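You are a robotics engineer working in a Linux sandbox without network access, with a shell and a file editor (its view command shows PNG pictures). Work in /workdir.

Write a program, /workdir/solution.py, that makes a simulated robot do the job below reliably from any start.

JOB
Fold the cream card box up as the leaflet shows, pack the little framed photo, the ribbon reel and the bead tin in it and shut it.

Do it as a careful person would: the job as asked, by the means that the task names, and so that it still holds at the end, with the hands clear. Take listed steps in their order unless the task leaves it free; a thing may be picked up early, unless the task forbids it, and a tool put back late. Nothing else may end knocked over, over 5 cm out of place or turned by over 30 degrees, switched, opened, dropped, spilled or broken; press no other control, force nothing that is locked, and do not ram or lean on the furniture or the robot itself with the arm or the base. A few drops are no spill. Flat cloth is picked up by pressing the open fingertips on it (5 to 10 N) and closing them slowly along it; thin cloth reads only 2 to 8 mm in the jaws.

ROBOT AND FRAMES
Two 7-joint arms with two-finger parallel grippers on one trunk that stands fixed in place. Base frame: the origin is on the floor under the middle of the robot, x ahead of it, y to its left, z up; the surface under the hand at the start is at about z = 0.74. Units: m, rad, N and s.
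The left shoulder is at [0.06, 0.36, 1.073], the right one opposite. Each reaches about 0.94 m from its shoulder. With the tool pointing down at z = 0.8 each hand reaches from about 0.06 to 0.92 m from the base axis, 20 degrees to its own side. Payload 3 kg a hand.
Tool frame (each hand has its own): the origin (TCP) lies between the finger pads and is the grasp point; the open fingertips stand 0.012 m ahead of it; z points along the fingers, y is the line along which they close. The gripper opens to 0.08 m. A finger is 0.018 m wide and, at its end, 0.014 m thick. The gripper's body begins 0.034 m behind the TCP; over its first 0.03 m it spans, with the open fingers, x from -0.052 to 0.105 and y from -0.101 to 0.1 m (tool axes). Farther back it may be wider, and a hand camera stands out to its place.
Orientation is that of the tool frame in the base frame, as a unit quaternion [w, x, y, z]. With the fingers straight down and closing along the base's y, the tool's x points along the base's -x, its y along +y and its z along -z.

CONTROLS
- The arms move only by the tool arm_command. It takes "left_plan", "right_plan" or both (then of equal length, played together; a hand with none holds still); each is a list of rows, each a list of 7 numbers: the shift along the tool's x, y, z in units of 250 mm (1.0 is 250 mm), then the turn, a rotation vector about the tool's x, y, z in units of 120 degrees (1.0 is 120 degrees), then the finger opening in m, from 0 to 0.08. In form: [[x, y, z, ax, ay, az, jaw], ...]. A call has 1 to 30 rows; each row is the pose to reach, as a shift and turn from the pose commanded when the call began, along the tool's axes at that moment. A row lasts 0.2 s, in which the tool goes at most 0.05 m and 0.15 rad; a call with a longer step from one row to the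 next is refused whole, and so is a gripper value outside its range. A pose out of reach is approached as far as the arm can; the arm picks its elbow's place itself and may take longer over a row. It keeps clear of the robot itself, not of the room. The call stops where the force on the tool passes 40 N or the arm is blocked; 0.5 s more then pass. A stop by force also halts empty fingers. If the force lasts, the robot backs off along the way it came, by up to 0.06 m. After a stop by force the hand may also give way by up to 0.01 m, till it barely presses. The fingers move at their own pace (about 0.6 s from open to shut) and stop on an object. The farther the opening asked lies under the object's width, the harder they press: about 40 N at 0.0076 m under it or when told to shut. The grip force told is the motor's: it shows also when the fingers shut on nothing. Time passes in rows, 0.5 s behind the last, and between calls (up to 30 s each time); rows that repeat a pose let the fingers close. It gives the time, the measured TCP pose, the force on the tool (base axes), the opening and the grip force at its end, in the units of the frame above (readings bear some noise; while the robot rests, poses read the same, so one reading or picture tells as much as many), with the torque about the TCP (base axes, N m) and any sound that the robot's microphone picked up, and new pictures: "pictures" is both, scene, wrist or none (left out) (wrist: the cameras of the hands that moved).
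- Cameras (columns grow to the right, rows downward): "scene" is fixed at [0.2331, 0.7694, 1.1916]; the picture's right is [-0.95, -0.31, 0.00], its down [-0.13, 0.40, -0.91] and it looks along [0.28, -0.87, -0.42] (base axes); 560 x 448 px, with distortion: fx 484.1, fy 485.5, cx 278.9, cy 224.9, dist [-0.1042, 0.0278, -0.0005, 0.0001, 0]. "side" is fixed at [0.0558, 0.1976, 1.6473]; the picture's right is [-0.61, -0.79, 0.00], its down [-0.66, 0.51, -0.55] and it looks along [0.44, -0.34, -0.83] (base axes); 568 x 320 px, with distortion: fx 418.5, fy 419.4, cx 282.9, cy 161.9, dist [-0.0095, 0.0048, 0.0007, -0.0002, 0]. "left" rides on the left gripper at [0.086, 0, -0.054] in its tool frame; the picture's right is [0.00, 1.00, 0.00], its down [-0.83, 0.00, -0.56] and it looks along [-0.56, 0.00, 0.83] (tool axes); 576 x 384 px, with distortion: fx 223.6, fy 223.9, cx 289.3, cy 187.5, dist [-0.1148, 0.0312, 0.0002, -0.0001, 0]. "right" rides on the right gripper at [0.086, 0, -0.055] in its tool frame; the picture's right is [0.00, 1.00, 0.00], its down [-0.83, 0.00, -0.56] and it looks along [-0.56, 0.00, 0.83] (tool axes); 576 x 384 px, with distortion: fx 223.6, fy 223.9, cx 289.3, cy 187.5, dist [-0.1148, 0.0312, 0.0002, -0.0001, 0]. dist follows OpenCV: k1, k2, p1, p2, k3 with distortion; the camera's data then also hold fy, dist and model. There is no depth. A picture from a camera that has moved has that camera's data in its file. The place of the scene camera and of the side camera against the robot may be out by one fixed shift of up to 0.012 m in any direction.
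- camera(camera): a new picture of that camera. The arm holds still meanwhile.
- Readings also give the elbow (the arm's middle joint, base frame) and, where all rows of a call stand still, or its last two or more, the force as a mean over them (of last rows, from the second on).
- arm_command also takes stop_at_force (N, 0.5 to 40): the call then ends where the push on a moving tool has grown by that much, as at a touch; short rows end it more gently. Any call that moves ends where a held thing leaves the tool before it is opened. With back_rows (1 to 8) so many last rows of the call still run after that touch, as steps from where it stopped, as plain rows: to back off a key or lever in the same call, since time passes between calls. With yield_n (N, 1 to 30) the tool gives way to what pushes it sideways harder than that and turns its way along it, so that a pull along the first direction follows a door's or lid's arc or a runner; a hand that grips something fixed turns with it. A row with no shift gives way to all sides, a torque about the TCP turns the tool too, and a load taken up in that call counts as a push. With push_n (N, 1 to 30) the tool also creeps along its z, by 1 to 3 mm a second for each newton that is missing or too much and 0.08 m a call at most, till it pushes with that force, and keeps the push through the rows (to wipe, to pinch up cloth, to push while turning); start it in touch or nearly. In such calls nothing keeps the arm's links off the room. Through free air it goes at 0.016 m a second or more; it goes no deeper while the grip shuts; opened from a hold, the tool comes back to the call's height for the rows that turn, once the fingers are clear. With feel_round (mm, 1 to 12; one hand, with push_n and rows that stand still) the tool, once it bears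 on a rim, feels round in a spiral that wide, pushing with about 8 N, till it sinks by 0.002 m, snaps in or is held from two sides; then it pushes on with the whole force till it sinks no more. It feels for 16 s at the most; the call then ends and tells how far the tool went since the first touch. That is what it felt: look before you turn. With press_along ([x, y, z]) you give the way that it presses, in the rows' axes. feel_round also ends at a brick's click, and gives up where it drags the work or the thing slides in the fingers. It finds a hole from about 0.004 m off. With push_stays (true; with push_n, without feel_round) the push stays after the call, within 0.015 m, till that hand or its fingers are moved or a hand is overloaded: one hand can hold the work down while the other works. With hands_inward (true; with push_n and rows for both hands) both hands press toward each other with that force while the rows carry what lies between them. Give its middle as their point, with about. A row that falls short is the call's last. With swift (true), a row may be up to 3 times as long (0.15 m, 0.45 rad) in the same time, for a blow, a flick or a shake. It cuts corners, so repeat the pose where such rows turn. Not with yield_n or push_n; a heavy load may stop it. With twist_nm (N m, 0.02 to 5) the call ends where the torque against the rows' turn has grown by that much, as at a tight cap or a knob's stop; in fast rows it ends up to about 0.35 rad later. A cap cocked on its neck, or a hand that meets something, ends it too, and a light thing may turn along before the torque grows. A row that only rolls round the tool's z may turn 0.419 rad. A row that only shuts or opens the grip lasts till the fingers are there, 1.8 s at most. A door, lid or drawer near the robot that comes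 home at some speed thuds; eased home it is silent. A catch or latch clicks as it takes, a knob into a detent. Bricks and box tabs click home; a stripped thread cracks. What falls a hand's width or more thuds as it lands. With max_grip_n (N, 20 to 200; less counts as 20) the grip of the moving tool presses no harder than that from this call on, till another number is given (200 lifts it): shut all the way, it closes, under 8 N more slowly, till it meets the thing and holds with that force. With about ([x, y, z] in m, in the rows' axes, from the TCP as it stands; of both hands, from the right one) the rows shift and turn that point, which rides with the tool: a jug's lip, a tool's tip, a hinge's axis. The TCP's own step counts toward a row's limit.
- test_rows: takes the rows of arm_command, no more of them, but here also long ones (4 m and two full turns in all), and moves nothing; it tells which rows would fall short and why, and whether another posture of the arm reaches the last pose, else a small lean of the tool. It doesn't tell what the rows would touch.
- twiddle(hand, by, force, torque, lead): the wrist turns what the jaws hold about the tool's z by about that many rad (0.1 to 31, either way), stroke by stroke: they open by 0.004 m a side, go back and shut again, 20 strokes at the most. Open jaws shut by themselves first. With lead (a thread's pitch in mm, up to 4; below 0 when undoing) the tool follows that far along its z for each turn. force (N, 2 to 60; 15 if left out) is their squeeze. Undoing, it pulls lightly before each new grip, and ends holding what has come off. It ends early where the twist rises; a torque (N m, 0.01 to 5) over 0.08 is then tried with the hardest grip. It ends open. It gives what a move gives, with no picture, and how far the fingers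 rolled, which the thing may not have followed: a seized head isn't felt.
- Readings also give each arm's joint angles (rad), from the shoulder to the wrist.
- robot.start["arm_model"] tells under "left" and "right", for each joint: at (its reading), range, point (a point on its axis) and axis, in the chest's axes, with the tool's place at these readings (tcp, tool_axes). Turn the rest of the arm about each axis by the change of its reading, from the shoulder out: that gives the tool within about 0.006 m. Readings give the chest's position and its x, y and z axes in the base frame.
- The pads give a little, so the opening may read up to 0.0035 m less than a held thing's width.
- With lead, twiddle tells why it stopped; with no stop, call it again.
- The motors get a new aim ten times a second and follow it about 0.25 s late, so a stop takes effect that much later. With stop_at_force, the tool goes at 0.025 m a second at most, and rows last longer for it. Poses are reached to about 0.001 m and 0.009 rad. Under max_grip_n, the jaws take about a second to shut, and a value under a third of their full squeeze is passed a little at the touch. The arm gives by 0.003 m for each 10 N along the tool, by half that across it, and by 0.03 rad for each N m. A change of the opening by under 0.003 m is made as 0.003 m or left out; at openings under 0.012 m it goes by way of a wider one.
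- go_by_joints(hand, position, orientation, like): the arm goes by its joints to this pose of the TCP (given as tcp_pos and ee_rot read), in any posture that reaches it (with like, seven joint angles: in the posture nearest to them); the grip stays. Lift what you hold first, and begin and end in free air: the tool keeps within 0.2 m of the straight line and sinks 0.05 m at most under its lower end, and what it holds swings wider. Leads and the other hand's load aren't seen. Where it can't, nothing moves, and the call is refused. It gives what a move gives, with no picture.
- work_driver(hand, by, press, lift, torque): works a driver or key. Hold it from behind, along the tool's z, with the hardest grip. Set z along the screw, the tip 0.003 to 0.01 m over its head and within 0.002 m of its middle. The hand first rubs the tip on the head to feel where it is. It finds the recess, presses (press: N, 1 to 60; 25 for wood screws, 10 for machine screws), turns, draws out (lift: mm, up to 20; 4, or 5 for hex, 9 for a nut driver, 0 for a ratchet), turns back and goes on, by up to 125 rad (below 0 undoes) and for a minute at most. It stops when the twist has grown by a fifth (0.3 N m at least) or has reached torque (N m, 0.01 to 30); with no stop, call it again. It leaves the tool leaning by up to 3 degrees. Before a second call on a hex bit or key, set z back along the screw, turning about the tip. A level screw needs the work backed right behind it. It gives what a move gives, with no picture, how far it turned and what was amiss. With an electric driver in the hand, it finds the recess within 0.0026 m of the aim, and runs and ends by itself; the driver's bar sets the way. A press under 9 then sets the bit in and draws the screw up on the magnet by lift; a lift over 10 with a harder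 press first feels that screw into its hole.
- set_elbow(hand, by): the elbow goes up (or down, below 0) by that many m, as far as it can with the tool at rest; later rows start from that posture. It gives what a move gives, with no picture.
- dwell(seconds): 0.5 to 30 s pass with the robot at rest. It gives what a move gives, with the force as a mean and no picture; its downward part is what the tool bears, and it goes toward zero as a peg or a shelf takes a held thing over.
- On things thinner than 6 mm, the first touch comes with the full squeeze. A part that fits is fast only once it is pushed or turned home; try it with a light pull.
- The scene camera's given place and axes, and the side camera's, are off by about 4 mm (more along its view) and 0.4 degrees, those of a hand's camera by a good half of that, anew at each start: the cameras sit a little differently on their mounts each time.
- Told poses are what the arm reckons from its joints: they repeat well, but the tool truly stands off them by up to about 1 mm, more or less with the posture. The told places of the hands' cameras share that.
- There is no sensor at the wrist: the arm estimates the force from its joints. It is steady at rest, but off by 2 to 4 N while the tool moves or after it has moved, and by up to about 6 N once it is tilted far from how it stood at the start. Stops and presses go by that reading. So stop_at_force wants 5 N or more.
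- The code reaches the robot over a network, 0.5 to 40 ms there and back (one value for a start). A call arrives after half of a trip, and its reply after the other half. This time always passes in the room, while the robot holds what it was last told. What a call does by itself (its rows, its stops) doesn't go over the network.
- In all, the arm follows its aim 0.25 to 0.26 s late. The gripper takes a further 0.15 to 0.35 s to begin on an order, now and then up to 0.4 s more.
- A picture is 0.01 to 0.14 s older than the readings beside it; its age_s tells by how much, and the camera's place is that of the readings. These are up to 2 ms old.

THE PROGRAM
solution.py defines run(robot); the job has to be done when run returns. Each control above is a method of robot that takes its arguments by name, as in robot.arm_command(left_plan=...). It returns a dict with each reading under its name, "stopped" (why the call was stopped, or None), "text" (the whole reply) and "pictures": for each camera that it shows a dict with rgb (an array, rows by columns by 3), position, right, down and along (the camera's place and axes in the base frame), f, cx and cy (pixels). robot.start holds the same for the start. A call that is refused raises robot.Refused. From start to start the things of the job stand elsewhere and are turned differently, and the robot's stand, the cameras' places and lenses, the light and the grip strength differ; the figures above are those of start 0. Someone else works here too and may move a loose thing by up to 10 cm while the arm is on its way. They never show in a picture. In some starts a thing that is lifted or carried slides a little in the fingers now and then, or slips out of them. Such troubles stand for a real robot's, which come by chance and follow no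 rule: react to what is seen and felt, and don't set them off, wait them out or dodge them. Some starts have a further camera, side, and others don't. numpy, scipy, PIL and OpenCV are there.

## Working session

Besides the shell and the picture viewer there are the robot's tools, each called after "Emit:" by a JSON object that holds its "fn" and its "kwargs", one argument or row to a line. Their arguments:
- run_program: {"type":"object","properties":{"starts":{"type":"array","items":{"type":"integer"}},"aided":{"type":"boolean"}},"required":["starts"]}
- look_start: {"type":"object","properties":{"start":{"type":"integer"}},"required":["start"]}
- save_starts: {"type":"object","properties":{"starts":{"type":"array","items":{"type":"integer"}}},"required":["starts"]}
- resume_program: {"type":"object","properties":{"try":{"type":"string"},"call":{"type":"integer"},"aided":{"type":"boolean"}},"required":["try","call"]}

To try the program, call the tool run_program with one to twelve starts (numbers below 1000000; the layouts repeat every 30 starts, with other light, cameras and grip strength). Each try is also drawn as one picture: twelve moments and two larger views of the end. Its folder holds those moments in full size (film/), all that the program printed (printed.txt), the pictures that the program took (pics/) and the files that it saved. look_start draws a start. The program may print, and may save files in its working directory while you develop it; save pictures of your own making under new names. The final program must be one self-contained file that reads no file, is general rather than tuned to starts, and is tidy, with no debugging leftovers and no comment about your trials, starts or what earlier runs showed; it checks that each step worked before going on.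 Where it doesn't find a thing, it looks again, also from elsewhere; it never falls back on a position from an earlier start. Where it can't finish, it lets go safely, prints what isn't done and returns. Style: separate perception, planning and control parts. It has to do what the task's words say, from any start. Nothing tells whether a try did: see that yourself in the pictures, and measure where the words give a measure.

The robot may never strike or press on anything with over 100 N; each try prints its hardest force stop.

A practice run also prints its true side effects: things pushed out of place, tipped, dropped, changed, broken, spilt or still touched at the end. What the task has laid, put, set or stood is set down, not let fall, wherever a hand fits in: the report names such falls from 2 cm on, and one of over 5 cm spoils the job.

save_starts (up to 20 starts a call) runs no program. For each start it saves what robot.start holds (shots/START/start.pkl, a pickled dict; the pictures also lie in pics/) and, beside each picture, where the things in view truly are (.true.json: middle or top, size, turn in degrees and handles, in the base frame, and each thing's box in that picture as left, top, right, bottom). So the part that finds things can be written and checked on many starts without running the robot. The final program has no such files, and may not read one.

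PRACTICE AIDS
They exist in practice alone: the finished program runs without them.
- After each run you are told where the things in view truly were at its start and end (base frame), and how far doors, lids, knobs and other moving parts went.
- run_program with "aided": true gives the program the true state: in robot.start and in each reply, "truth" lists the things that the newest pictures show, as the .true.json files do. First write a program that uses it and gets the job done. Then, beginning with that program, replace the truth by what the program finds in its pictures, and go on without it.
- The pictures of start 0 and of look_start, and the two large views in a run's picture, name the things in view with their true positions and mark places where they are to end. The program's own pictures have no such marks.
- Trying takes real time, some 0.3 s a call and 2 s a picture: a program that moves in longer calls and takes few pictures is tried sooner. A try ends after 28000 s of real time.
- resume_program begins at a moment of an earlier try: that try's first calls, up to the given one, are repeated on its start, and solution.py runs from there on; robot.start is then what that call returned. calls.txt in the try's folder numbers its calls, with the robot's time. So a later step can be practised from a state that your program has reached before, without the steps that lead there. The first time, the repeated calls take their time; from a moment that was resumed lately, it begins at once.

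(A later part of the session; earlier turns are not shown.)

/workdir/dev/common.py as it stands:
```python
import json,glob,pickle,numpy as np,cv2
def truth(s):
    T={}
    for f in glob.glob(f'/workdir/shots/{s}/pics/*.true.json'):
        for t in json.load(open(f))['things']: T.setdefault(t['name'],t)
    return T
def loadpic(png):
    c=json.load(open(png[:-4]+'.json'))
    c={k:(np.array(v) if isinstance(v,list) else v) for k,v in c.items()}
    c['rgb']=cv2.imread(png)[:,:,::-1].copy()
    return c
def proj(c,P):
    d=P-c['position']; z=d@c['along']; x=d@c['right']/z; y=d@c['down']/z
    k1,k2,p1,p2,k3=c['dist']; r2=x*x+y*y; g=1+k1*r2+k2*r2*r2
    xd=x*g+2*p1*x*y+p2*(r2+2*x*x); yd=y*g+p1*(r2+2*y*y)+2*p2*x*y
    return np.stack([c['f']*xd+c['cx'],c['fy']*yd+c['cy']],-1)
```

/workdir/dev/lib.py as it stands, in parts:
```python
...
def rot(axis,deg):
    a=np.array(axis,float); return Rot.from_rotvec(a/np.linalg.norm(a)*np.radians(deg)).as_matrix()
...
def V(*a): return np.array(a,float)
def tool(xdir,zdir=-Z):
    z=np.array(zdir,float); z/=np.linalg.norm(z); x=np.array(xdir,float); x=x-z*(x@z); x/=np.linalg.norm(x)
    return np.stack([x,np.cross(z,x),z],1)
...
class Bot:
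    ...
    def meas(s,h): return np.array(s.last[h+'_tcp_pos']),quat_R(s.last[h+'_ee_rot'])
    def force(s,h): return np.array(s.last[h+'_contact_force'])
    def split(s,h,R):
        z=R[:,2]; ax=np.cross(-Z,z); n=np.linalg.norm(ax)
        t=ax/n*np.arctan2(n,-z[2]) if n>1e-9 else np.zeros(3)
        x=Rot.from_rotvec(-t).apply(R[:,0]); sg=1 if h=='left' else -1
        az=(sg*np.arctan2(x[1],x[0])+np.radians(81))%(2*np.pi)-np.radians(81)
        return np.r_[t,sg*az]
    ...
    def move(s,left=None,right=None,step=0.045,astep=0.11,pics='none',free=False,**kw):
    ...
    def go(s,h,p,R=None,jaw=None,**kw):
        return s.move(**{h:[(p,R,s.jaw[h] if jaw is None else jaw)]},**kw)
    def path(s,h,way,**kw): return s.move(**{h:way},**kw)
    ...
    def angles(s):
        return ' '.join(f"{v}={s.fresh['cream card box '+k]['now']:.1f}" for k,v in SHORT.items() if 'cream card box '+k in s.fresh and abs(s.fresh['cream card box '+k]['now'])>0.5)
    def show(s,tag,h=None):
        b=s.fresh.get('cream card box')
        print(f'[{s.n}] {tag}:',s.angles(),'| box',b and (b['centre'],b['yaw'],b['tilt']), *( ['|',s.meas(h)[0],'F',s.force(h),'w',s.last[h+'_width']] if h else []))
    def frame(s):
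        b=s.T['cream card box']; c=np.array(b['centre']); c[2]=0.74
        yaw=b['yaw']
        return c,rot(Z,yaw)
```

View /workdir/out/l1.png

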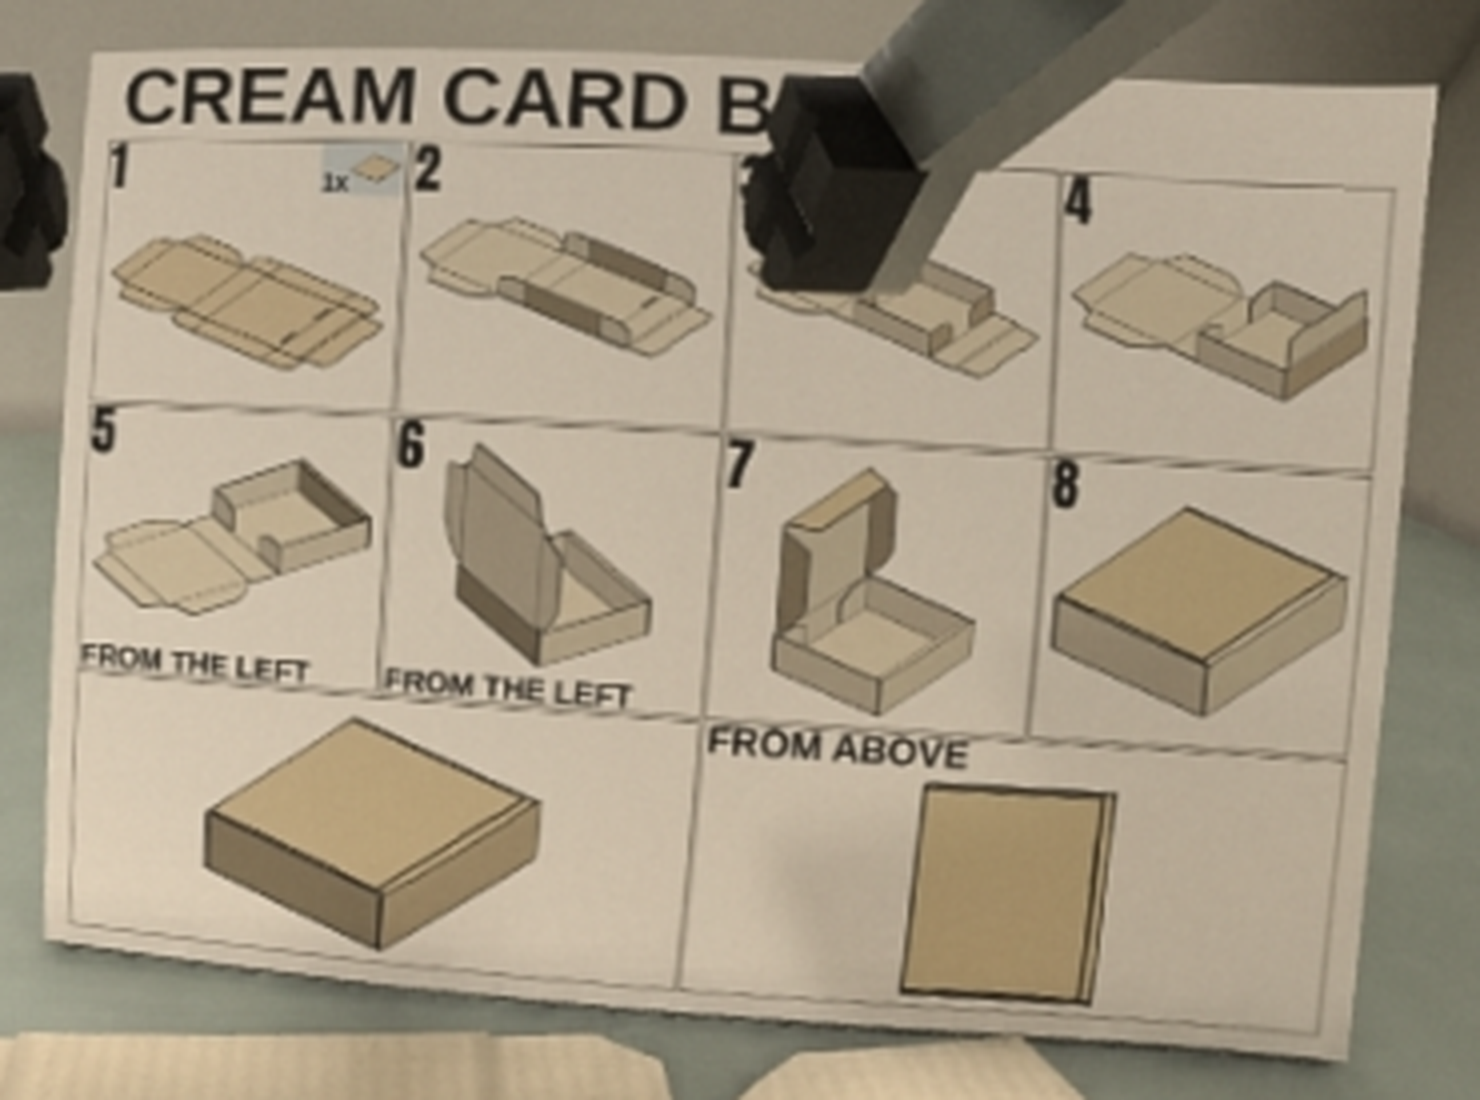

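View /workdir/out/rect.png

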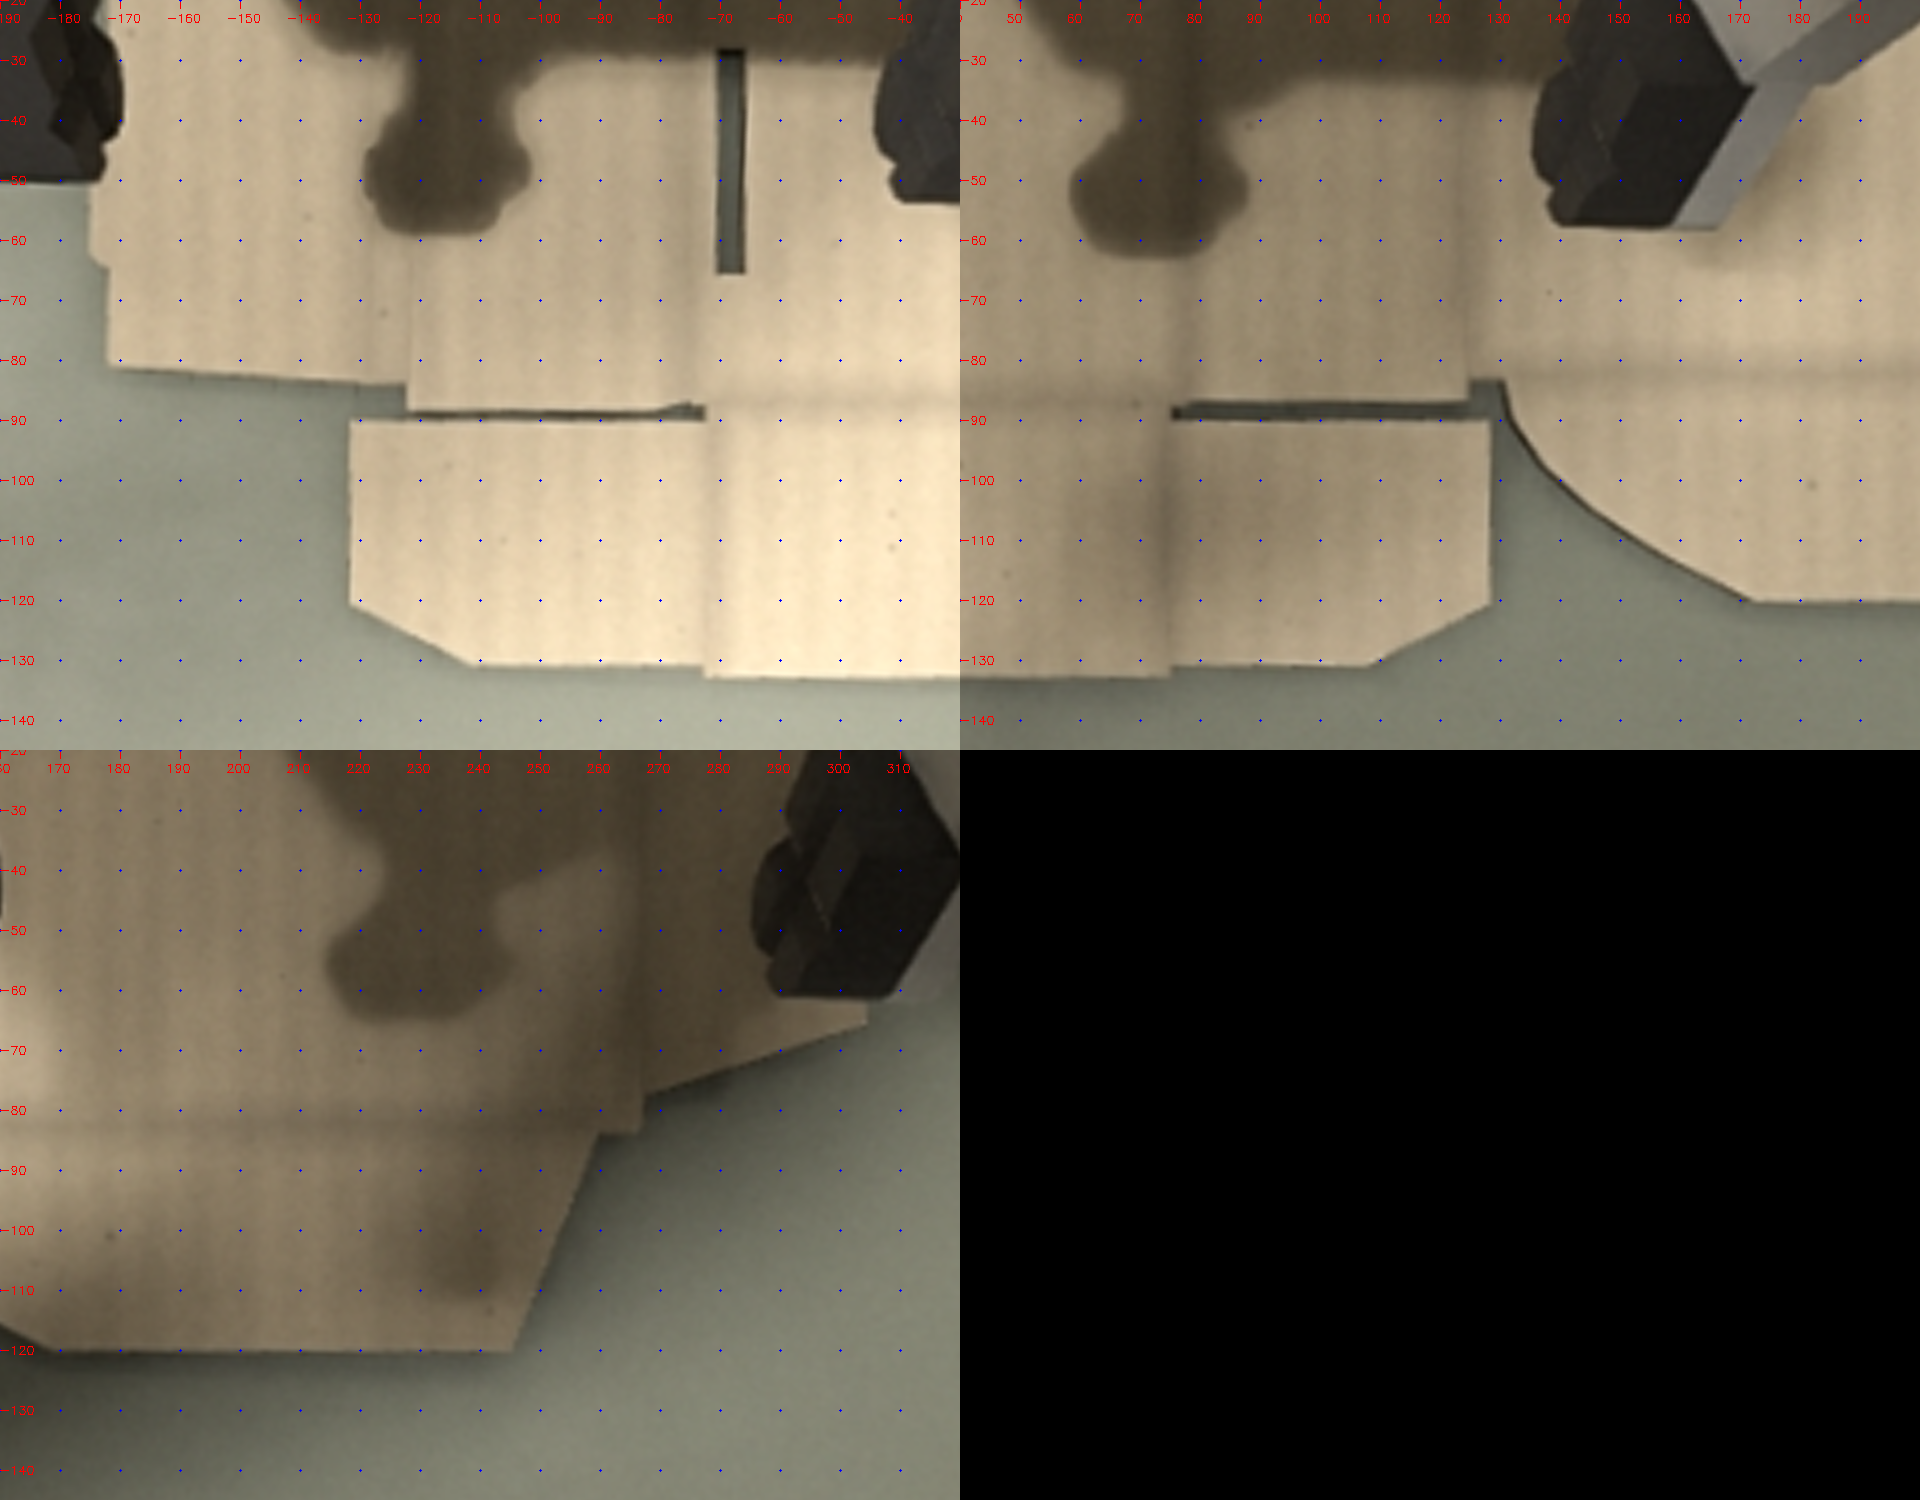

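```bash
cd /workdir; python3 dev/top.py side 0 1 2 3 4 5 6 7 8 9 10 11 12 13 14; python3 - <<'E'
import sys; sys.path.insert(0,'dev')
from common import *
for s in range(30):
    T=truth(s); b=T['cream card box']
    print(s,b['centre'][:2],b['yaw'],[ (n.split()[-1],T[n]['centre'][:2]) for n in T if 'cream card' not in n and 'centre' in T[n]])
E
```

```text
0 [0.522, -0.085] 4.0 [('photo', [0.601, 0.257]), ('reel', [0.454, 0.31]), ('tin', [0.514, -0.339])]
1 [0.676, 0.089] 173.0 [('photo', [0.755, 0.33]), ('reel', [0.641, 0.355]), ('tin', [0.67, -0.274])]
2 [0.609, -0.003] 153.0 [('photo', [0.708, 0.222]), ('reel', [0.562, 0.257]), ('tin', [0.6, -0.403])]
3 [0.627, 0.125] 175.0 [('photo', [0.738, 0.387]), ('reel', [0.592, 0.349]), ('tin', [0.646, -0.232])]
4 [0.609, 0.097] 167.0 [('photo', [0.737, 0.325]), ('reel', [0.577, 0.332]), ('tin', [0.612, -0.283])]
5 [0.512, -0.013] -177.0 [('photo', [0.645, 0.23]), ('reel', [0.509, 0.235]), ('tin', [0.553, -0.365])]
6 [0.535, -0.015] 177.0 [('photo', [0.599, 0.239]), ('reel', [0.501, 0.258]), ('tin', [0.53, -0.399])]
7 [0.496, 0.051] -169.0 [('photo', [0.597, 0.273]), ('reel', [0.396, 0.273]), ('tin', [0.478, -0.349]), ('leaflet', [0.748, -0.115])]
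8 [0.543, 0.101] 168.0 [('photo', [0.593, 0.353]), ('reel', [0.447, 0.344]), ('tin', [0.542, -0.287]), ('leaflet', [0.806, -0.06])]
9 [0.62, 0.025] 179.0 [('photo', [0.667, 0.307]), ('reel', [0.53, 0.287]), ('tin', [0.608, -0.348])]
10 [0.6, 0.047] -166.0 [('photo', [0.678, 0.302]), ('reel', [0.523, 0.307]), ('tin', [0.595, -0.333])]
11 [0.474, 0.035] -170.0 [('photo', [0.576, 0.297]), ('reel', [0.399, 0.306]), ('tin', [0.478, -0.336]), ('leaflet', [0.803, -0.064])]
12 [0.61, 0.067] -158.0 [('photo', [0.718, 0.311]), ('reel', [0.566, 0.34]), ('tin', [0.649, -0.274])]
13 [0.673, 0.026] 8.0 [('photo', [0.779, 0.359]), ('reel', [0.6, 0.403]), ('tin', [0.669, -0.225]), ('base', [0.641, -0.364])]
14 [0.722, 0.093] 143.0 [('photo', [0.769, 0.367]), ('reel', [0.64, 0.305]), ('tin', [0.665, -0.295])]
15 [0.602, -0.087] 2.0 [('photo', [0.738, 0.277]), ('reel', [0.59, 0.284]), ('tin', [0.634, -0.335])]
16 [0.616, 0.028] -160.0 [('photo', [0.708, 0.255]), ('reel', [0.59, 0.292]), ('tin', [0.638, -0.343])]
17 [0.509, 0.038] -170.0 [('photo', [0.58, 0.319]), ('reel', [0.437, 0.266]), ('tin', [0.463, -0.336])]
18 [0.517, 0.07] -158.0 [('photo', [0.604, 0.315]), ('reel', [0.486, 0.345]), ('tin', [0.542, -0.277])]
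19 [0.62, -0.137] -26.0 [('photo', [0.702, 0.27]), ('reel', [0.604, 0.203]), ('tin', [0.617, -0.391]), ('base', [0.689, -0.524])]
20 [0.517, 0.086] 176.0 [('photo', [0.622, 0.358]), ('reel', [0.463, 0.337]), ('tin', [0.56, -0.27])]
21 [0.633, 0.129] -169.0 [('photo', [0.744, 0.376]), ('reel', [0.565, 0.366]), ('tin', [0.66, -0.257])]
22 [0.618, -0.02] -141.0 [('photo', [0.707, 0.216]), ('reel', [0.588, 0.208]), ('tin', [0.602, -0.366])]
23 [0.581, 0.071] -179.0 [('photo', [0.641, 0.312]), ('reel', [0.498, 0.357]), ('tin', [0.554, -0.293]), ('leaflet', [0.813, -0.071])]
24 [0.641, 0.036] 154.0 [('photo', [0.73, 0.315]), ('reel', [0.585, 0.292]), ('tin', [0.612, -0.324])]
25 [0.712, 0.019] -167.0 [('photo', [0.789, 0.295]), ('reel', [0.661, 0.241]), ('tin', [0.693, -0.351]), ('base', [0.661, -0.485])]
26 [0.716, 0.087] -172.0 [('photo', [0.741, 0.344]), ('reel', [0.625, 0.359]), ('tin', [0.705, -0.29]), ('base', [0.719, -0.435])]
27 [0.471, -0.179] -18.0 [('photo', [0.597, 0.177]), ('reel', [0.48, 0.178]), ('tin', [0.553, -0.449])]
28 [0.567, 0.0] -173.0 [('photo', [0.612, 0.251]), ('reel', [0.484, 0.223]), ('tin', [0.511, -0.396]), ('leaflet', [0.855, -0.116])]
29 [0.565, -0.057] -178.0 [('photo', [0.652, 0.184]), ('reel', [0.543, 0.192]), ('tin', [0.596, -0.421])]
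```

View /workdir/out/m1.png

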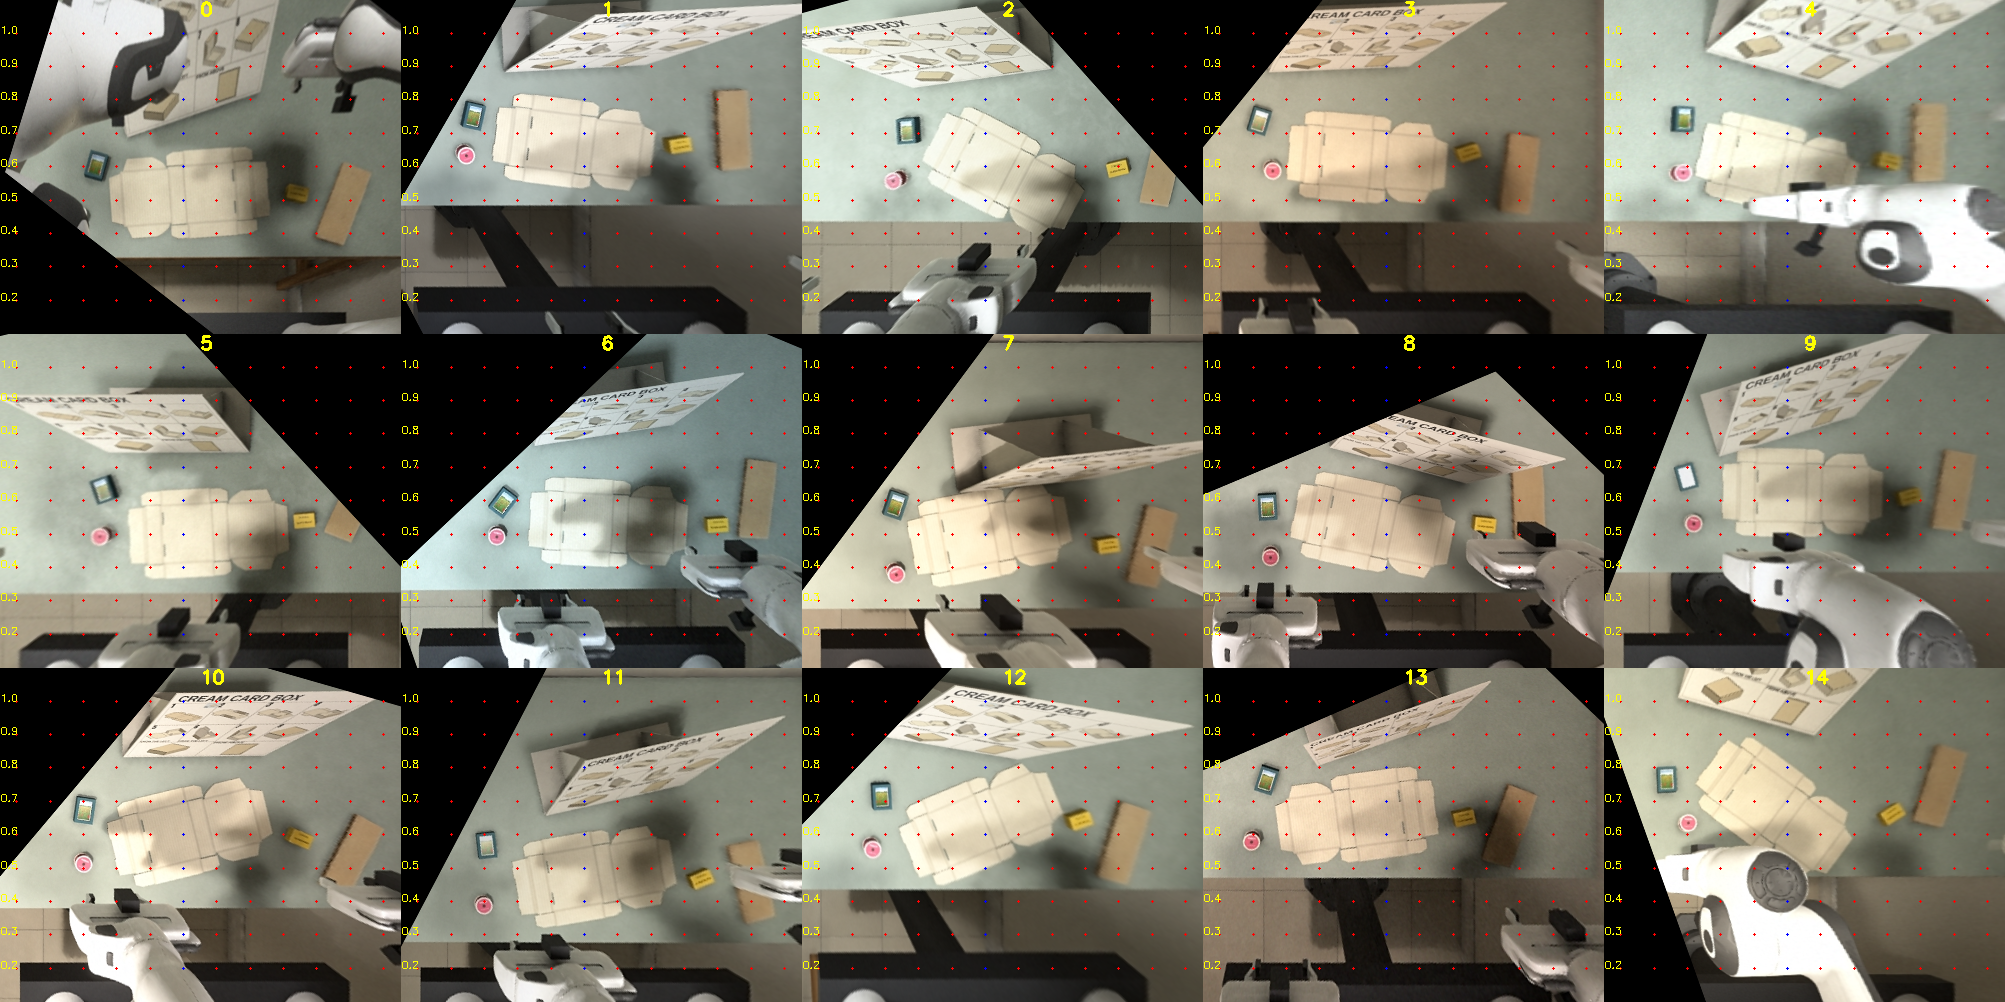

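```bash
cd /workdir; cat runs/011_start9/printed.txt; cat runs/010_start9/printed.txt | head -60; cat dev/mk.sh; python3 -c "
import pickle
s=pickle.load(open('shots/5/start.pkl','rb')); print(s.keys()); print(s['arm_model']); print(s['text'])"
```

```text
[4] hold:  | box ([0.62, 0.025, 0.741], 179.0, 0) | [ 0.6191 -0.0411  0.7575] F [-5.2 -2.7 26.2] w 0.0402
[7] table:  | box ([0.62, 0.025, 0.741], 179.0, 0) | [0.4698 0.0819 0.753 ] F [-0.5 -1.2 -0.3] w 0.0
[9] edge:  | box ([0.62, 0.025, 0.741], 179.0, 0) | [0.4762 0.0829 0.7536] F [-0.1 -0.4  0.2] w 0.0
[10] a12: Rs=7.6 | box ([0.621, 0.025, 0.742], 179.0, 0) | [0.4779 0.0824 0.7599] F [-4.5  2.4 -3. ] w 0.0
[11] a18: Rs=10.8 LBe=1.1 B=1.1 | box ([0.622, 0.025, 0.743], 179.0, 1) | [0.4793 0.0824 0.764 ] F [-5.8  0.3 -2.7] w 0.0
[12] a24: Rs=13.8 RBe=0.6 LBe=1.6 B=1.7 | box ([0.622, 0.025, 0.743], 179.0, 2) | [0.4802 0.0822 0.7677] F [-5.6  1.8 -3.7] w 0.0
[13] a30: Rs=18.3 RBe=0.6 LBe=1.8 B=1.9 | box ([0.623, 0.025, 0.744], 178.0, 2) | [0.482  0.0824 0.7717] F [-5.7  2.6 -4.4] w 0.0
[14] a36: Rs=23.9 RBe=0.6 LBe=1.7 B=1.8 | box ([0.623, 0.025, 0.744], 178.0, 2) | [0.484  0.0823 0.7755] F [-9.3  1.9 -3.3] w 0.0
[15] a42: Rs=33.5 RBe=0.6 LBe=1.6 | box ([0.623, 0.024, 0.742], 178.0, 0) | [0.4879 0.0823 0.7796] F [-6.6  2.3 -3.3] w 0.0
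[16] down: Rs=11.7 RBe=0.6 LBe=1.6 | box ([0.624, 0.024, 0.741], 178.0, 0) | [0.49   0.0816 0.7729] F [ 0.1 -1.4 -0.2] w 0.0
[17] rest: Rs=11.7 RBe=0.6 LBe=1.6 | box ([0.624, 0.024, 0.741], 178.0, 0) | [0.4587 0.083  0.7737] F [-0.2 -0.7 -1.2] w 0.0
[4] hold:  | box ([0.62, 0.025, 0.741], 179.0, 0) | [ 0.6198 -0.0407  0.7576] F [-4.1 -2.5 23.9] w 0.0404
   ! 7 stopped in row 5 (left hand): the force on the tool passed its limit at 40 N (the readings are from after the stop); the commanded pose is now the measured one
[10] a12: Rs=1.4 | box ([0.629, 0.022, 0.741], 178.0, 0) | [0.486  0.0831 0.7609] F [-0.1 -2.2 -0.8] w 0.0
[11] a18: Rs=1.4 | box ([0.629, 0.022, 0.741], 178.0, 0) | [0.4866 0.0822 0.7645] F [ 0.5 -1.3 -0.9] w 0.0
[12] a24: Rs=1.4 | box ([0.629, 0.022, 0.741], 178.0, 0) | [0.4885 0.0823 0.7681] F [-0.1 -1.6 -0.3] w 0.0
[13] a30: Rs=1.4 | box ([0.629, 0.022, 0.741], 178.0, 0) | [0.4899 0.0821 0.7716] F [ 0.8 -0.7 -1. ] w 0.0
[14] a36: Rs=1.4 | box ([0.629, 0.022, 0.741], 178.0, 0) | [0.4918 0.0827 0.7739] F [-0.1 -1.5 -1.6] w 0.0
[15] a42: Rs=1.4 | box ([0.629, 0.022, 0.741], 178.0, 0) | [0.4942 0.0832 0.7777] F [-0.1 -1.7 -1.8] w 0.0
[16] down: Rs=1.4 | box ([0.629, 0.022, 0.741], 178.0, 0) | [0.4934 0.0827 0.7694] F [-0.1 -1.1  0. ] w 0.0
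[17] rest: Rs=1.4 | box ([0.629, 0.022, 0.742], 178.0, 0) | [0.4583 0.0833 0.7739] F [ 0.1 -1.8 -1.8] w 0.0
#!/bin/bash
cat /workdir/dev/lib.py "$@" > /workdir/solution.py
dict_keys(['stopped', 'text', 'clock', 'left_tcp_pos', 'left_ee_rot', 'left_contact_force', 'left_moment', 'left_width', 'left_grasp_force', 'left_joint angles', 'left_elbow', 'right_tcp_pos', 'right_ee_rot', 'right_contact_force', 'right_moment', 'right_width', 'right_grasp_force', 'right_joint angles', 'right_elbow', 'chest position', 'chest axes', 'pictures', 'arm_model'])
{'left': {'at': [0.16214, 0.06615, 0.08308, 2.07415, -0.00279, 1.0013, 0.24976], 'range': [[-2.86234, 2.86234], [-1.72788, 1.72788], [-2.86234, 2.86234], [0.10472, 3.03687], [-2.86234, 2.86234], [-0.57596, 3.12414], [-3.64774, 2.07694]], 'point': [[0.06, 0.36, 0.0], [0.06, 0.36, 0.0], [0.0806, 0.3566, 0.3153], [0.1605, 0.3366, 0.3099], [0.5172, 0.2467, 0.1724], [0.5172, 0.2467, 0.1724], [0.6025, 0.2249, 0.0654]], 'axis': [[0.0, 0.0, -1.0], [0.1614, 0.9869, 0.0], [-0.0653, 0.0107, -0.9978], [0.2425, 0.9701, -0.0055], [-0.8164, 0.2071, 0.539], [0.244, 0.9698, -0.0031], [0.0005, 0.003, 1.0]], 'slides': [False, False, False, False, False, False, False], 'tcp': [0.6025, 0.2246, -0.0346], 'tool_axes': [[-1.0, -0.0033, 0.0005], [-0.0033, 1.0, -0.003], [-0.0005, -0.003, -1.0]]}, 'right': {'at': [0.18902, -0.25744, 0.1604, 2.4487, 0.04992, 0.94754, 0.31538], 'range': [[-2.86234, 2.86234], [-1.72788, 1.72788], [-2.86234, 2.86234], [0.10472, 3.03687], [-2.86234, 2.86234], [-0.57596, 3.12414], [-3.64774, 2.07694]], 'point': [[0.06, -0.36, 0.0], [0.06, -0.36, 0.0], [-0.019, -0.3751, 0.3056], [0.0558, -0.3474, 0.3263], [0.3968, -0.232, 0.1692], [0.3968, -0.232, 0.1692], [0.4805, -0.2047, 0.0622]], 'axis': [[0.0, 0.0, 1.0], [-0.1879, 0.9822, 0.0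], [-0.2501, -0.0479, 0.967], [-0.3372, 0.9406, -0.0407], [0.7722, 0.2516, -0.5835], [-0.3099, 0.9508, -0.0002], [0.0003, -0.0001, -1.0]], 'slides': [False, False, False, False, False, False, False], 'tcp': [0.4805, -0.2047, -0.0378], 'tool_axes': [[-1.0, 0.0003, -0.0003], [0.0003, 1.0, -0.0001], [0.0003, -0.0001, -1.0]]}}
clock: 0.0
left_tcp_pos: [0.6025, 0.2248, 1.0384]
left_ee_rot: [0.0, -0.002, 1.0, -0.002]
left_contact_force: [0.0, 0.0, 0.0]
left_moment: [0.0, 0.0, 0.0]
left_width: 0.08
left_grasp_force: 0.1
left_joint angles: [0.162, 0.066, 0.084, 2.073, -0.003, 1.002, 0.25]
left_elbow: [0.1599, 0.3369, 1.3829]
right_tcp_pos: [0.4806, -0.2047, 1.0351]
right_ee_rot: [0.0, 0.0, 1.0, 0.0]
right_contact_force: [0.0, 0.0, 0.0]
right_moment: [0.0, 0.0, 0.0]
right_width: 0.08
right_grasp_force: 0.0
right_joint angles: [0.188, -0.258, 0.161, 2.449, 0.051, 0.948, 0.316]
right_elbow: [0.0559, -0.3472, 1.399]
chest position: [-0.0001, -0.0, 1.0731]
chest axes: [[1.0, 0.0, 0.0], [0.0, 1.0, 0.0], [0.0, 0.0, 1.0]]
```

```bash
cd /workdir; cat > dev/e3.py <<'E'

def cs(a): a=np.radians(a); return np.cos(a),np.sin(a)
def run(robot):
    b=Bot(robot); c,B=b.frame()
    W=lambda x,y,z: c+B@V(x,y,z)/1000
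    ex,ey=B[:,0],B[:,1]
    RH=tool(ey,rot(ex,-20)@-Z); print(RH[:,2],ey)
    def side(s,amax,d):
        c,B=b.frame(); ex,ey=B[:,0],B[:,1]
        W=lambda x,y,z: c+B@V(x,y,z)/1000
        def ori(lean): return rot(ey,s*lean)@tool(-ey)     # lean>0: hand leans outward
        sg=np.sign(ori(0)[:,1]@(s*ex))
        y=-50
        def P(u,z,lean=2.5,jaw=0.08,pt=None):
            R=ori(lean); pt=V(0,sg*jaw/2,0.012) if pt is None else pt
            return (W(s*(86.5+u),y,z)-R@pt,R,jaw)
        def uz(jaw=0.08):
            p,R=b.meas('left'); q=B.T@(p+R@V(0,sg*jaw/2,0.012)-c)*1000; return V(s*q[0]-86.5,q[2])
        b.move(left=[P(28,60)],right=[(W(0,50,70),RH,0.05)],free=True)
        b.move(left=[P(28,8)],right=[(W(0,50,22),RH,0.05)],free=True)
        b.go('right',W(0,50,14),step=0.002)
        b.path('right',[b.cmd['right']]*5,push_n=28,push_stays=True,press_along=list(RH.T@-Z)); b.show('hold','right')
        b.path('left',[P(28,1.5)],step=0.002); z0=uz()[1]-3; b.show('top %.2f'%z0,'left')
        b.path('left',[P(28,7+z0),P(50,7+z0),P(50,2+z0)],step=0.01); e=uz()-V(50,2+z0); print('err',e)
        z=z0+0.7-e[1]
        b.path('left',[P(50,z)],step=0.001); print(uz())
        b.path('left',[P(43,z)],step=0.0015); u0=uz()[0]; b.show('edge %s'%uz(),'left')
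        def arc(a):
            C,S=cs(a); r=45.5-d
            return P(u0-45.5+r*C+0.8*S,z+0.8+r*S-0.8*C)
        for aa in np.arange(0,amax,15):
            b.path('left',[arc(a) for a in aa+np.arange(3,16,3)]); b.show(f'a{aa+15} {uz()}','left')
        p=b.cmd['left'][0]
        b.go('left',p+V(0,0,0.02),pics='both'); b.show('off','left')
        b.go('left',p+V(0,0,0.08)); b.go('right',b.cmd['right'][0]+V(0,0,0.08)); b.show('up')
    side(1,120,2.5)
    side(-1,60,2.5)
E
dev/mk.sh dev/e3.py
```

```text
(no output)
```

Emit:
{"fn": "run_program", "kwargs": {
  "starts": [5],
  "aided": true
}}

```text
start 5: the program ran to its end; ended at 48 s after 34 calls; force stops 0; side effects: none; picture: runs/015_start5/film.png
truly, at the start (base frame, m): cream card box middle [0.512, -0.013, 0.741], turned -177.0 degrees; little framed photo middle [0.645, 0.23, 0.748], turned -71.0 degrees; cream card box inside top [0.512, -0.014, 0.743], turned -177.0 degrees; ribbon reel middle [0.509, 0.235, 0.749], turned -103.0 degrees; bead tin middle [0.553, -0.365, 0.749], turned -85.0 degrees; cream card box lid middle [0.521, -0.206, 0.741], turned to 0.0 degrees (shut 90.0, open 0.0); cream card box right lid wing middle [0.422, -0.213, 0.741], turned to 0.0 degrees (shut 90.0, open 0.0); cream card box back wall middle [0.516, -0.112, 0.741], turned to -0.0 degrees (shut 90.0, open 0.0); cream card box lid flap middle [0.525, -0.295, 0.741], turned to 0.0 degrees (shut 90.0, open 0.0); cream card box right back ear middle [0.408, -0.117, 0.741], turned to 0.0 degrees (shut 90.0, open 0.0); cream card box left front ear middle [0.616, 0.094, 0.741], turned to -0.0 degrees (shut 90.0, open 0.0); cream card box inner wall middle [0.504, 0.138, 0.741], turned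 to 0.0 degrees (shut 90.0, open 0.0); cream card box left lid wing middle [0.62, -0.204, 0.741], turned to 0.0 degrees (shut 90.0, open 0.0); cream card box wall top middle [0.506, 0.112, 0.741], turned to -0.0 degrees (shut 90.0, open 0.0); cream card box front wall middle [0.507, 0.086, 0.741], turned to -0.0 degrees (shut 90.0, open 0.0); cream card box left back ear middle [0.625, -0.106, 0.741], turned to 0.0 degrees (shut 90.0, open 0.0)
truly, at the end (base frame, m): cream card box middle [0.512, -0.013, 0.741], turned -177.0 degrees; little framed photo middle [0.645, 0.23, 0.748], turned -71.0 degrees; cream card box inside top [0.512, -0.014, 0.743], turned -177.0 degrees; ribbon reel middle [0.509, 0.235, 0.749], turned -103.0 degrees; bead tin middle [0.553, -0.365, 0.749], turned -85.0 degrees; cream card box back wall middle [0.517, -0.112, 0.742], turned to 0.0 degrees (shut 90.0, open 0.0); cream card box left side middle [0.621, -0.007, 0.742], turned to 0.1 degrees (shut 90.0, open 0.0); cream card box right back ear middle [0.408, -0.117, 0.742], turned to 0.1 degrees (shut 90.0, open 0.0); cream card box left back ear middle [0.626, -0.106, 0.742], turned to 0.1 degrees (shut 90.0, open 0.0); cream card box right side middle [0.403, -0.018, 0.742], turned to 0.1 degrees (shut 90.0, open 0.0); cream card box left front ear middle [0.616, 0.095, 0.742], turned to -0.0 degrees (shut 90.0, open 0.0); cream card box front wall middle [0.507, 0.087, 0.742], turned to 0.0 degrees (shut 90.0, open 0.0); cream card box wall top middle [0.506, 0.112, 0.742], turned to -0.0 degrees (shut 90.0, open 0.0); cream card box lid middle [0.522, -0.206, 0.742], turned to -0.0 degrees (shut 90.0, open 0.0); cream card box inner wall middle [0.504, 0.138, 0.742], turned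 to -0.0 degrees (shut 90.0, open 0.0); cream card box right lid wing middle [0.423, -0.214, 0.742], turned to -0.0 degrees (shut 90.0, open 0.0)
truly, parts that move: cream card box lid turns from 90 (shut) to 0 (open) degrees: 0 at the start, -0.1 to 0 on the way, -0 at the end; cream card box right lid wing turns from 90 (shut) to 0 (open) degrees: 0 at the start, 0 to 0 on the way, -0 at the end; cream card box back wall turns from 90 (shut) to 0 (open) degrees: -0 at the start, -0 to 0.2 on the way, 0 at the end; cream card box lid flap turns from 90 (shut) to 0 (open) degrees: 0 at the start, 0 to 0 on the way, 0 at the end; cream card box right back ear turns from 90 (shut) to 0 (open) degrees: 0 at the start, 0 to 0.1 on the way, 0.1 at the end; cream card box left front ear turns from 90 (shut) to 0 (open) degrees: -0 at the start, -0 to -0 on the way, -0 at the end; cream card box inner wall turns from 90 (shut) to 0 (open) degrees: 0 at the start, 0 to 0 on the way, -0 at the end; cream card box left lid wing turns from 90 (shut) to 0 (open) degrees: 0 at the start, 0 to 0 on the way, -0 at the end
: the arm would meet the other arm; short by 0.003 m and 0.0 rad)
[8] edge [29.3     7.9611]:  | box ([0.512, -0.013, 0.741], -177.0, 0) | [0.4331 0.0334 0.7617] F [-0.9 -1.2  0.4] w 0.08
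   ! 9 left hand out of reach, approached as far as the arm can: row 1 (row 1: the arm would meet the other arm; short by 0.01 m and 0.0 rad)
[9] a15 [29.3053  7.9611]:  | box ([0.512, -0.013, 0.741], -177.0, 0) | [0.4331 0.0333 0.7617] F [-1.  -1.2  0.4] w 0.08
[10] a30 [24.8114 18.3611]:  | box ([0.512, -0.013, 0.741], -177.0, 0) | [0.4376 0.0333 0.7721] F [-0.5 -0.5 -0.5] w 0.08
[11] a45 [18.9174 27.5153]:  | box ([0.512, -0.013, 0.741], -177.0, 0) | [0.4435 0.0337 0.7812] F [-0.3  0.7  0.2] w 0.08
[12] a60 [10.0035 34.3153]:  | box ([0.512, -0.013, 0.741], -177.0, 0) | [0.4524 0.0342 0.788 ] F [-0.4 -0.3  0.8] w 0.08
[13] a75 [-0.5872 38.8153]:  | box ([0.512, -0.013, 0.741], -177.0, 0) | [0.463  0.0343 0.7925] F [-1.6  0.   0.2] w 0.08
[14] a90 [-11.304   40.9153]:  | box ([0.512, -0.013, 0.741], -177.0, 0) | [0.4737 0.0349 0.7946] F [ 0.5 -0.2  1. ] w 0.08
[15] a105 [-23.0455  39.2153]:  | box ([0.512, -0.013, 0.741], -177.0, 0) | [0.4854 0.036  0.7929] F [-0.3 -0.4  0.9] w 0.08
[16] a120 [-33.7832  35.6153]:  | box ([0.512, -0.013, 0.741], -177.0, 0) | [0.4961 0.037  0.7893] F [ 0.  -1.1  0.2] w 0.08
[17] off:  | box ([0.512, -0.013, 0.741], -177.0, 0) | [0.497  0.0364 0.8092] F [-0.9  0.4 -0.7] w 0.08
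[19] up:  | box ([0.512, -0.013, 0.741], -177.0, 0)
[23] hold:  | box ([0.512, -0.013, 0.741], -177.0, 0) | [ 0.5147 -0.0631  0.7571] F [-9.7 -3.1 27.3] w 0.0501
[24] top 1.28:  | box ([0.512, -0.013, 0.741], -177.0, 0) | [0.583  0.0406 0.7578] F [-0.9  0.6  3.9] w 0.0798
err [-1.2594 -0.1128]
[49.1907  1.557 ]
[27] edge [45.1855  2.824 ]: Ls=1.1 | box ([0.512, -0.013, 0.741], -177.0, 0) | [0.6014 0.0427 0.7564] F [5.6 1.  0.3] w 0.08
[28] a15 [40.9408 13.1685]:  | box ([0.512, -0.013, 0.741], -177.0, 0) | [0.5972 0.0421 0.7668] F [-0.7 -0.4 -0.3] w 0.08
[29] a30 [36.8412 23.4685]:  | box ([0.512, -0.013, 0.741], -177.0, 0) | [0.5931 0.042  0.7771] F [ 0.5 -1.6 -0.1] w 0.08
[30] a45 [29.7143 32.3685]:  | box ([0.512, -0.013, 0.741], -177.0, 0) | [0.586  0.0413 0.786 ] F [-0.5  0.  -0.2] w 0.08
[31] a60 [20.9159 39.7685]:  | box ([0.512, -0.013, 0.741], -177.0, 0) | [0.5772 0.0411 0.7934] F [ 0.  -1.1  0.2] w 0.08
[32] off:  | box ([0.512, -0.013, 0.741], -177.0, 0) | [0.5774 0.0408 0.8137] F [-1.2 -1.   1.2] w 0.08
[34] up:  | box ([0.512, -0.013, 0.741], -177.0, 0)
```

```bash
cd /workdir; cat > dev/e3.py <<'E'

def cs(a): a=np.radians(a); return np.cos(a),np.sin(a)
def run(robot):
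    b=Bot(robot); c,B=b.frame()
    W=lambda x,y,z: c+B@V(x,y,z)/1000
    ex,ey=B[:,0],B[:,1]
    RH=tool(ey,rot(ex,-20)@-Z)
    b.move(right=[(W(0,50,70),RH,0.07)],free=True)
    b.move(right=[(W(0,50,22),RH,0.07)],free=True)
    b.go('right',W(0,50,14),step=0.002)
    b.path('right',[b.cmd['right']]*5,push_n=28,push_stays=True,press_along=list(RH.T@-Z)); b.show('hold','right')
    def side(s,face,lean,d,h=0.7,amax=15):
        c,B=b.frame(); ex,ey=B[:,0],B[:,1]
        W=lambda x,y,z: c+B@V(x,y,z)/1000
        R=rot(ey,s*lean)@tool(-ey)     # lean>0: hand leans outward
        sg=np.sign(R[:,1]@(s*ex))
        y=-55
        jaw,pt={'pad':(0.08,V(0,sg*0.04,0.012)),'outer':(0.0,V(0,-sg*0.013,0.012))}[face]
        def P(u,z): return (W(s*(86.5+u),y,z)-R@pt,R,jaw)
        def uz():
            p,R=b.meas('left'); q=B.T@(p+R@pt-c)*1000; return V(s*q[0]-86.5,q[2]).round(1)
        b.move(left=[P(28,30)],free=True)
        b.move(left=[P(28,8)],free=True)
        b.path('left',[P(28,1.5)],step=0.002); z0=uz()[1]-3
        b.path('left',[P(28,7+z0),P(50,7+z0),P(50,2+z0)],step=0.01); e=uz()-V(50,2+z0)
        z=z0+h-e[1]
        b.path('left',[P(50,z)],step=0.001); q0=uz()
        b.path('left',[P(45.5-d,z)],step=0.002); q1=uz(); F=b.force('left')
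        def arc(a):
            C,S=cs(a); r=45.5-d
            return P(r*C+0.8*S,z+0.8+r*S-0.8*C)
        b.path('left',[arc(a) for a in np.arange(3,amax+1,3)])
        print(face,lean,d,'z0 %.1f'%z0,q0,q1,F,'->',uz(),b.force('left'),b.angles(),b.frame()[0][:2],b.T['cream card box']['yaw'])
        b.path('left',[P(52,15)])
    for a in (('pad',2.5,4),('pad',2.5,6),('pad',6,4),('outer',0,3),('outer',0,5),('outer',-2,4),('outer',2,4),('pad',2.5,4,0.3)):
        side(-1,*a)
E
dev/mk.sh dev/e3.py
```

```text
(no output)
```

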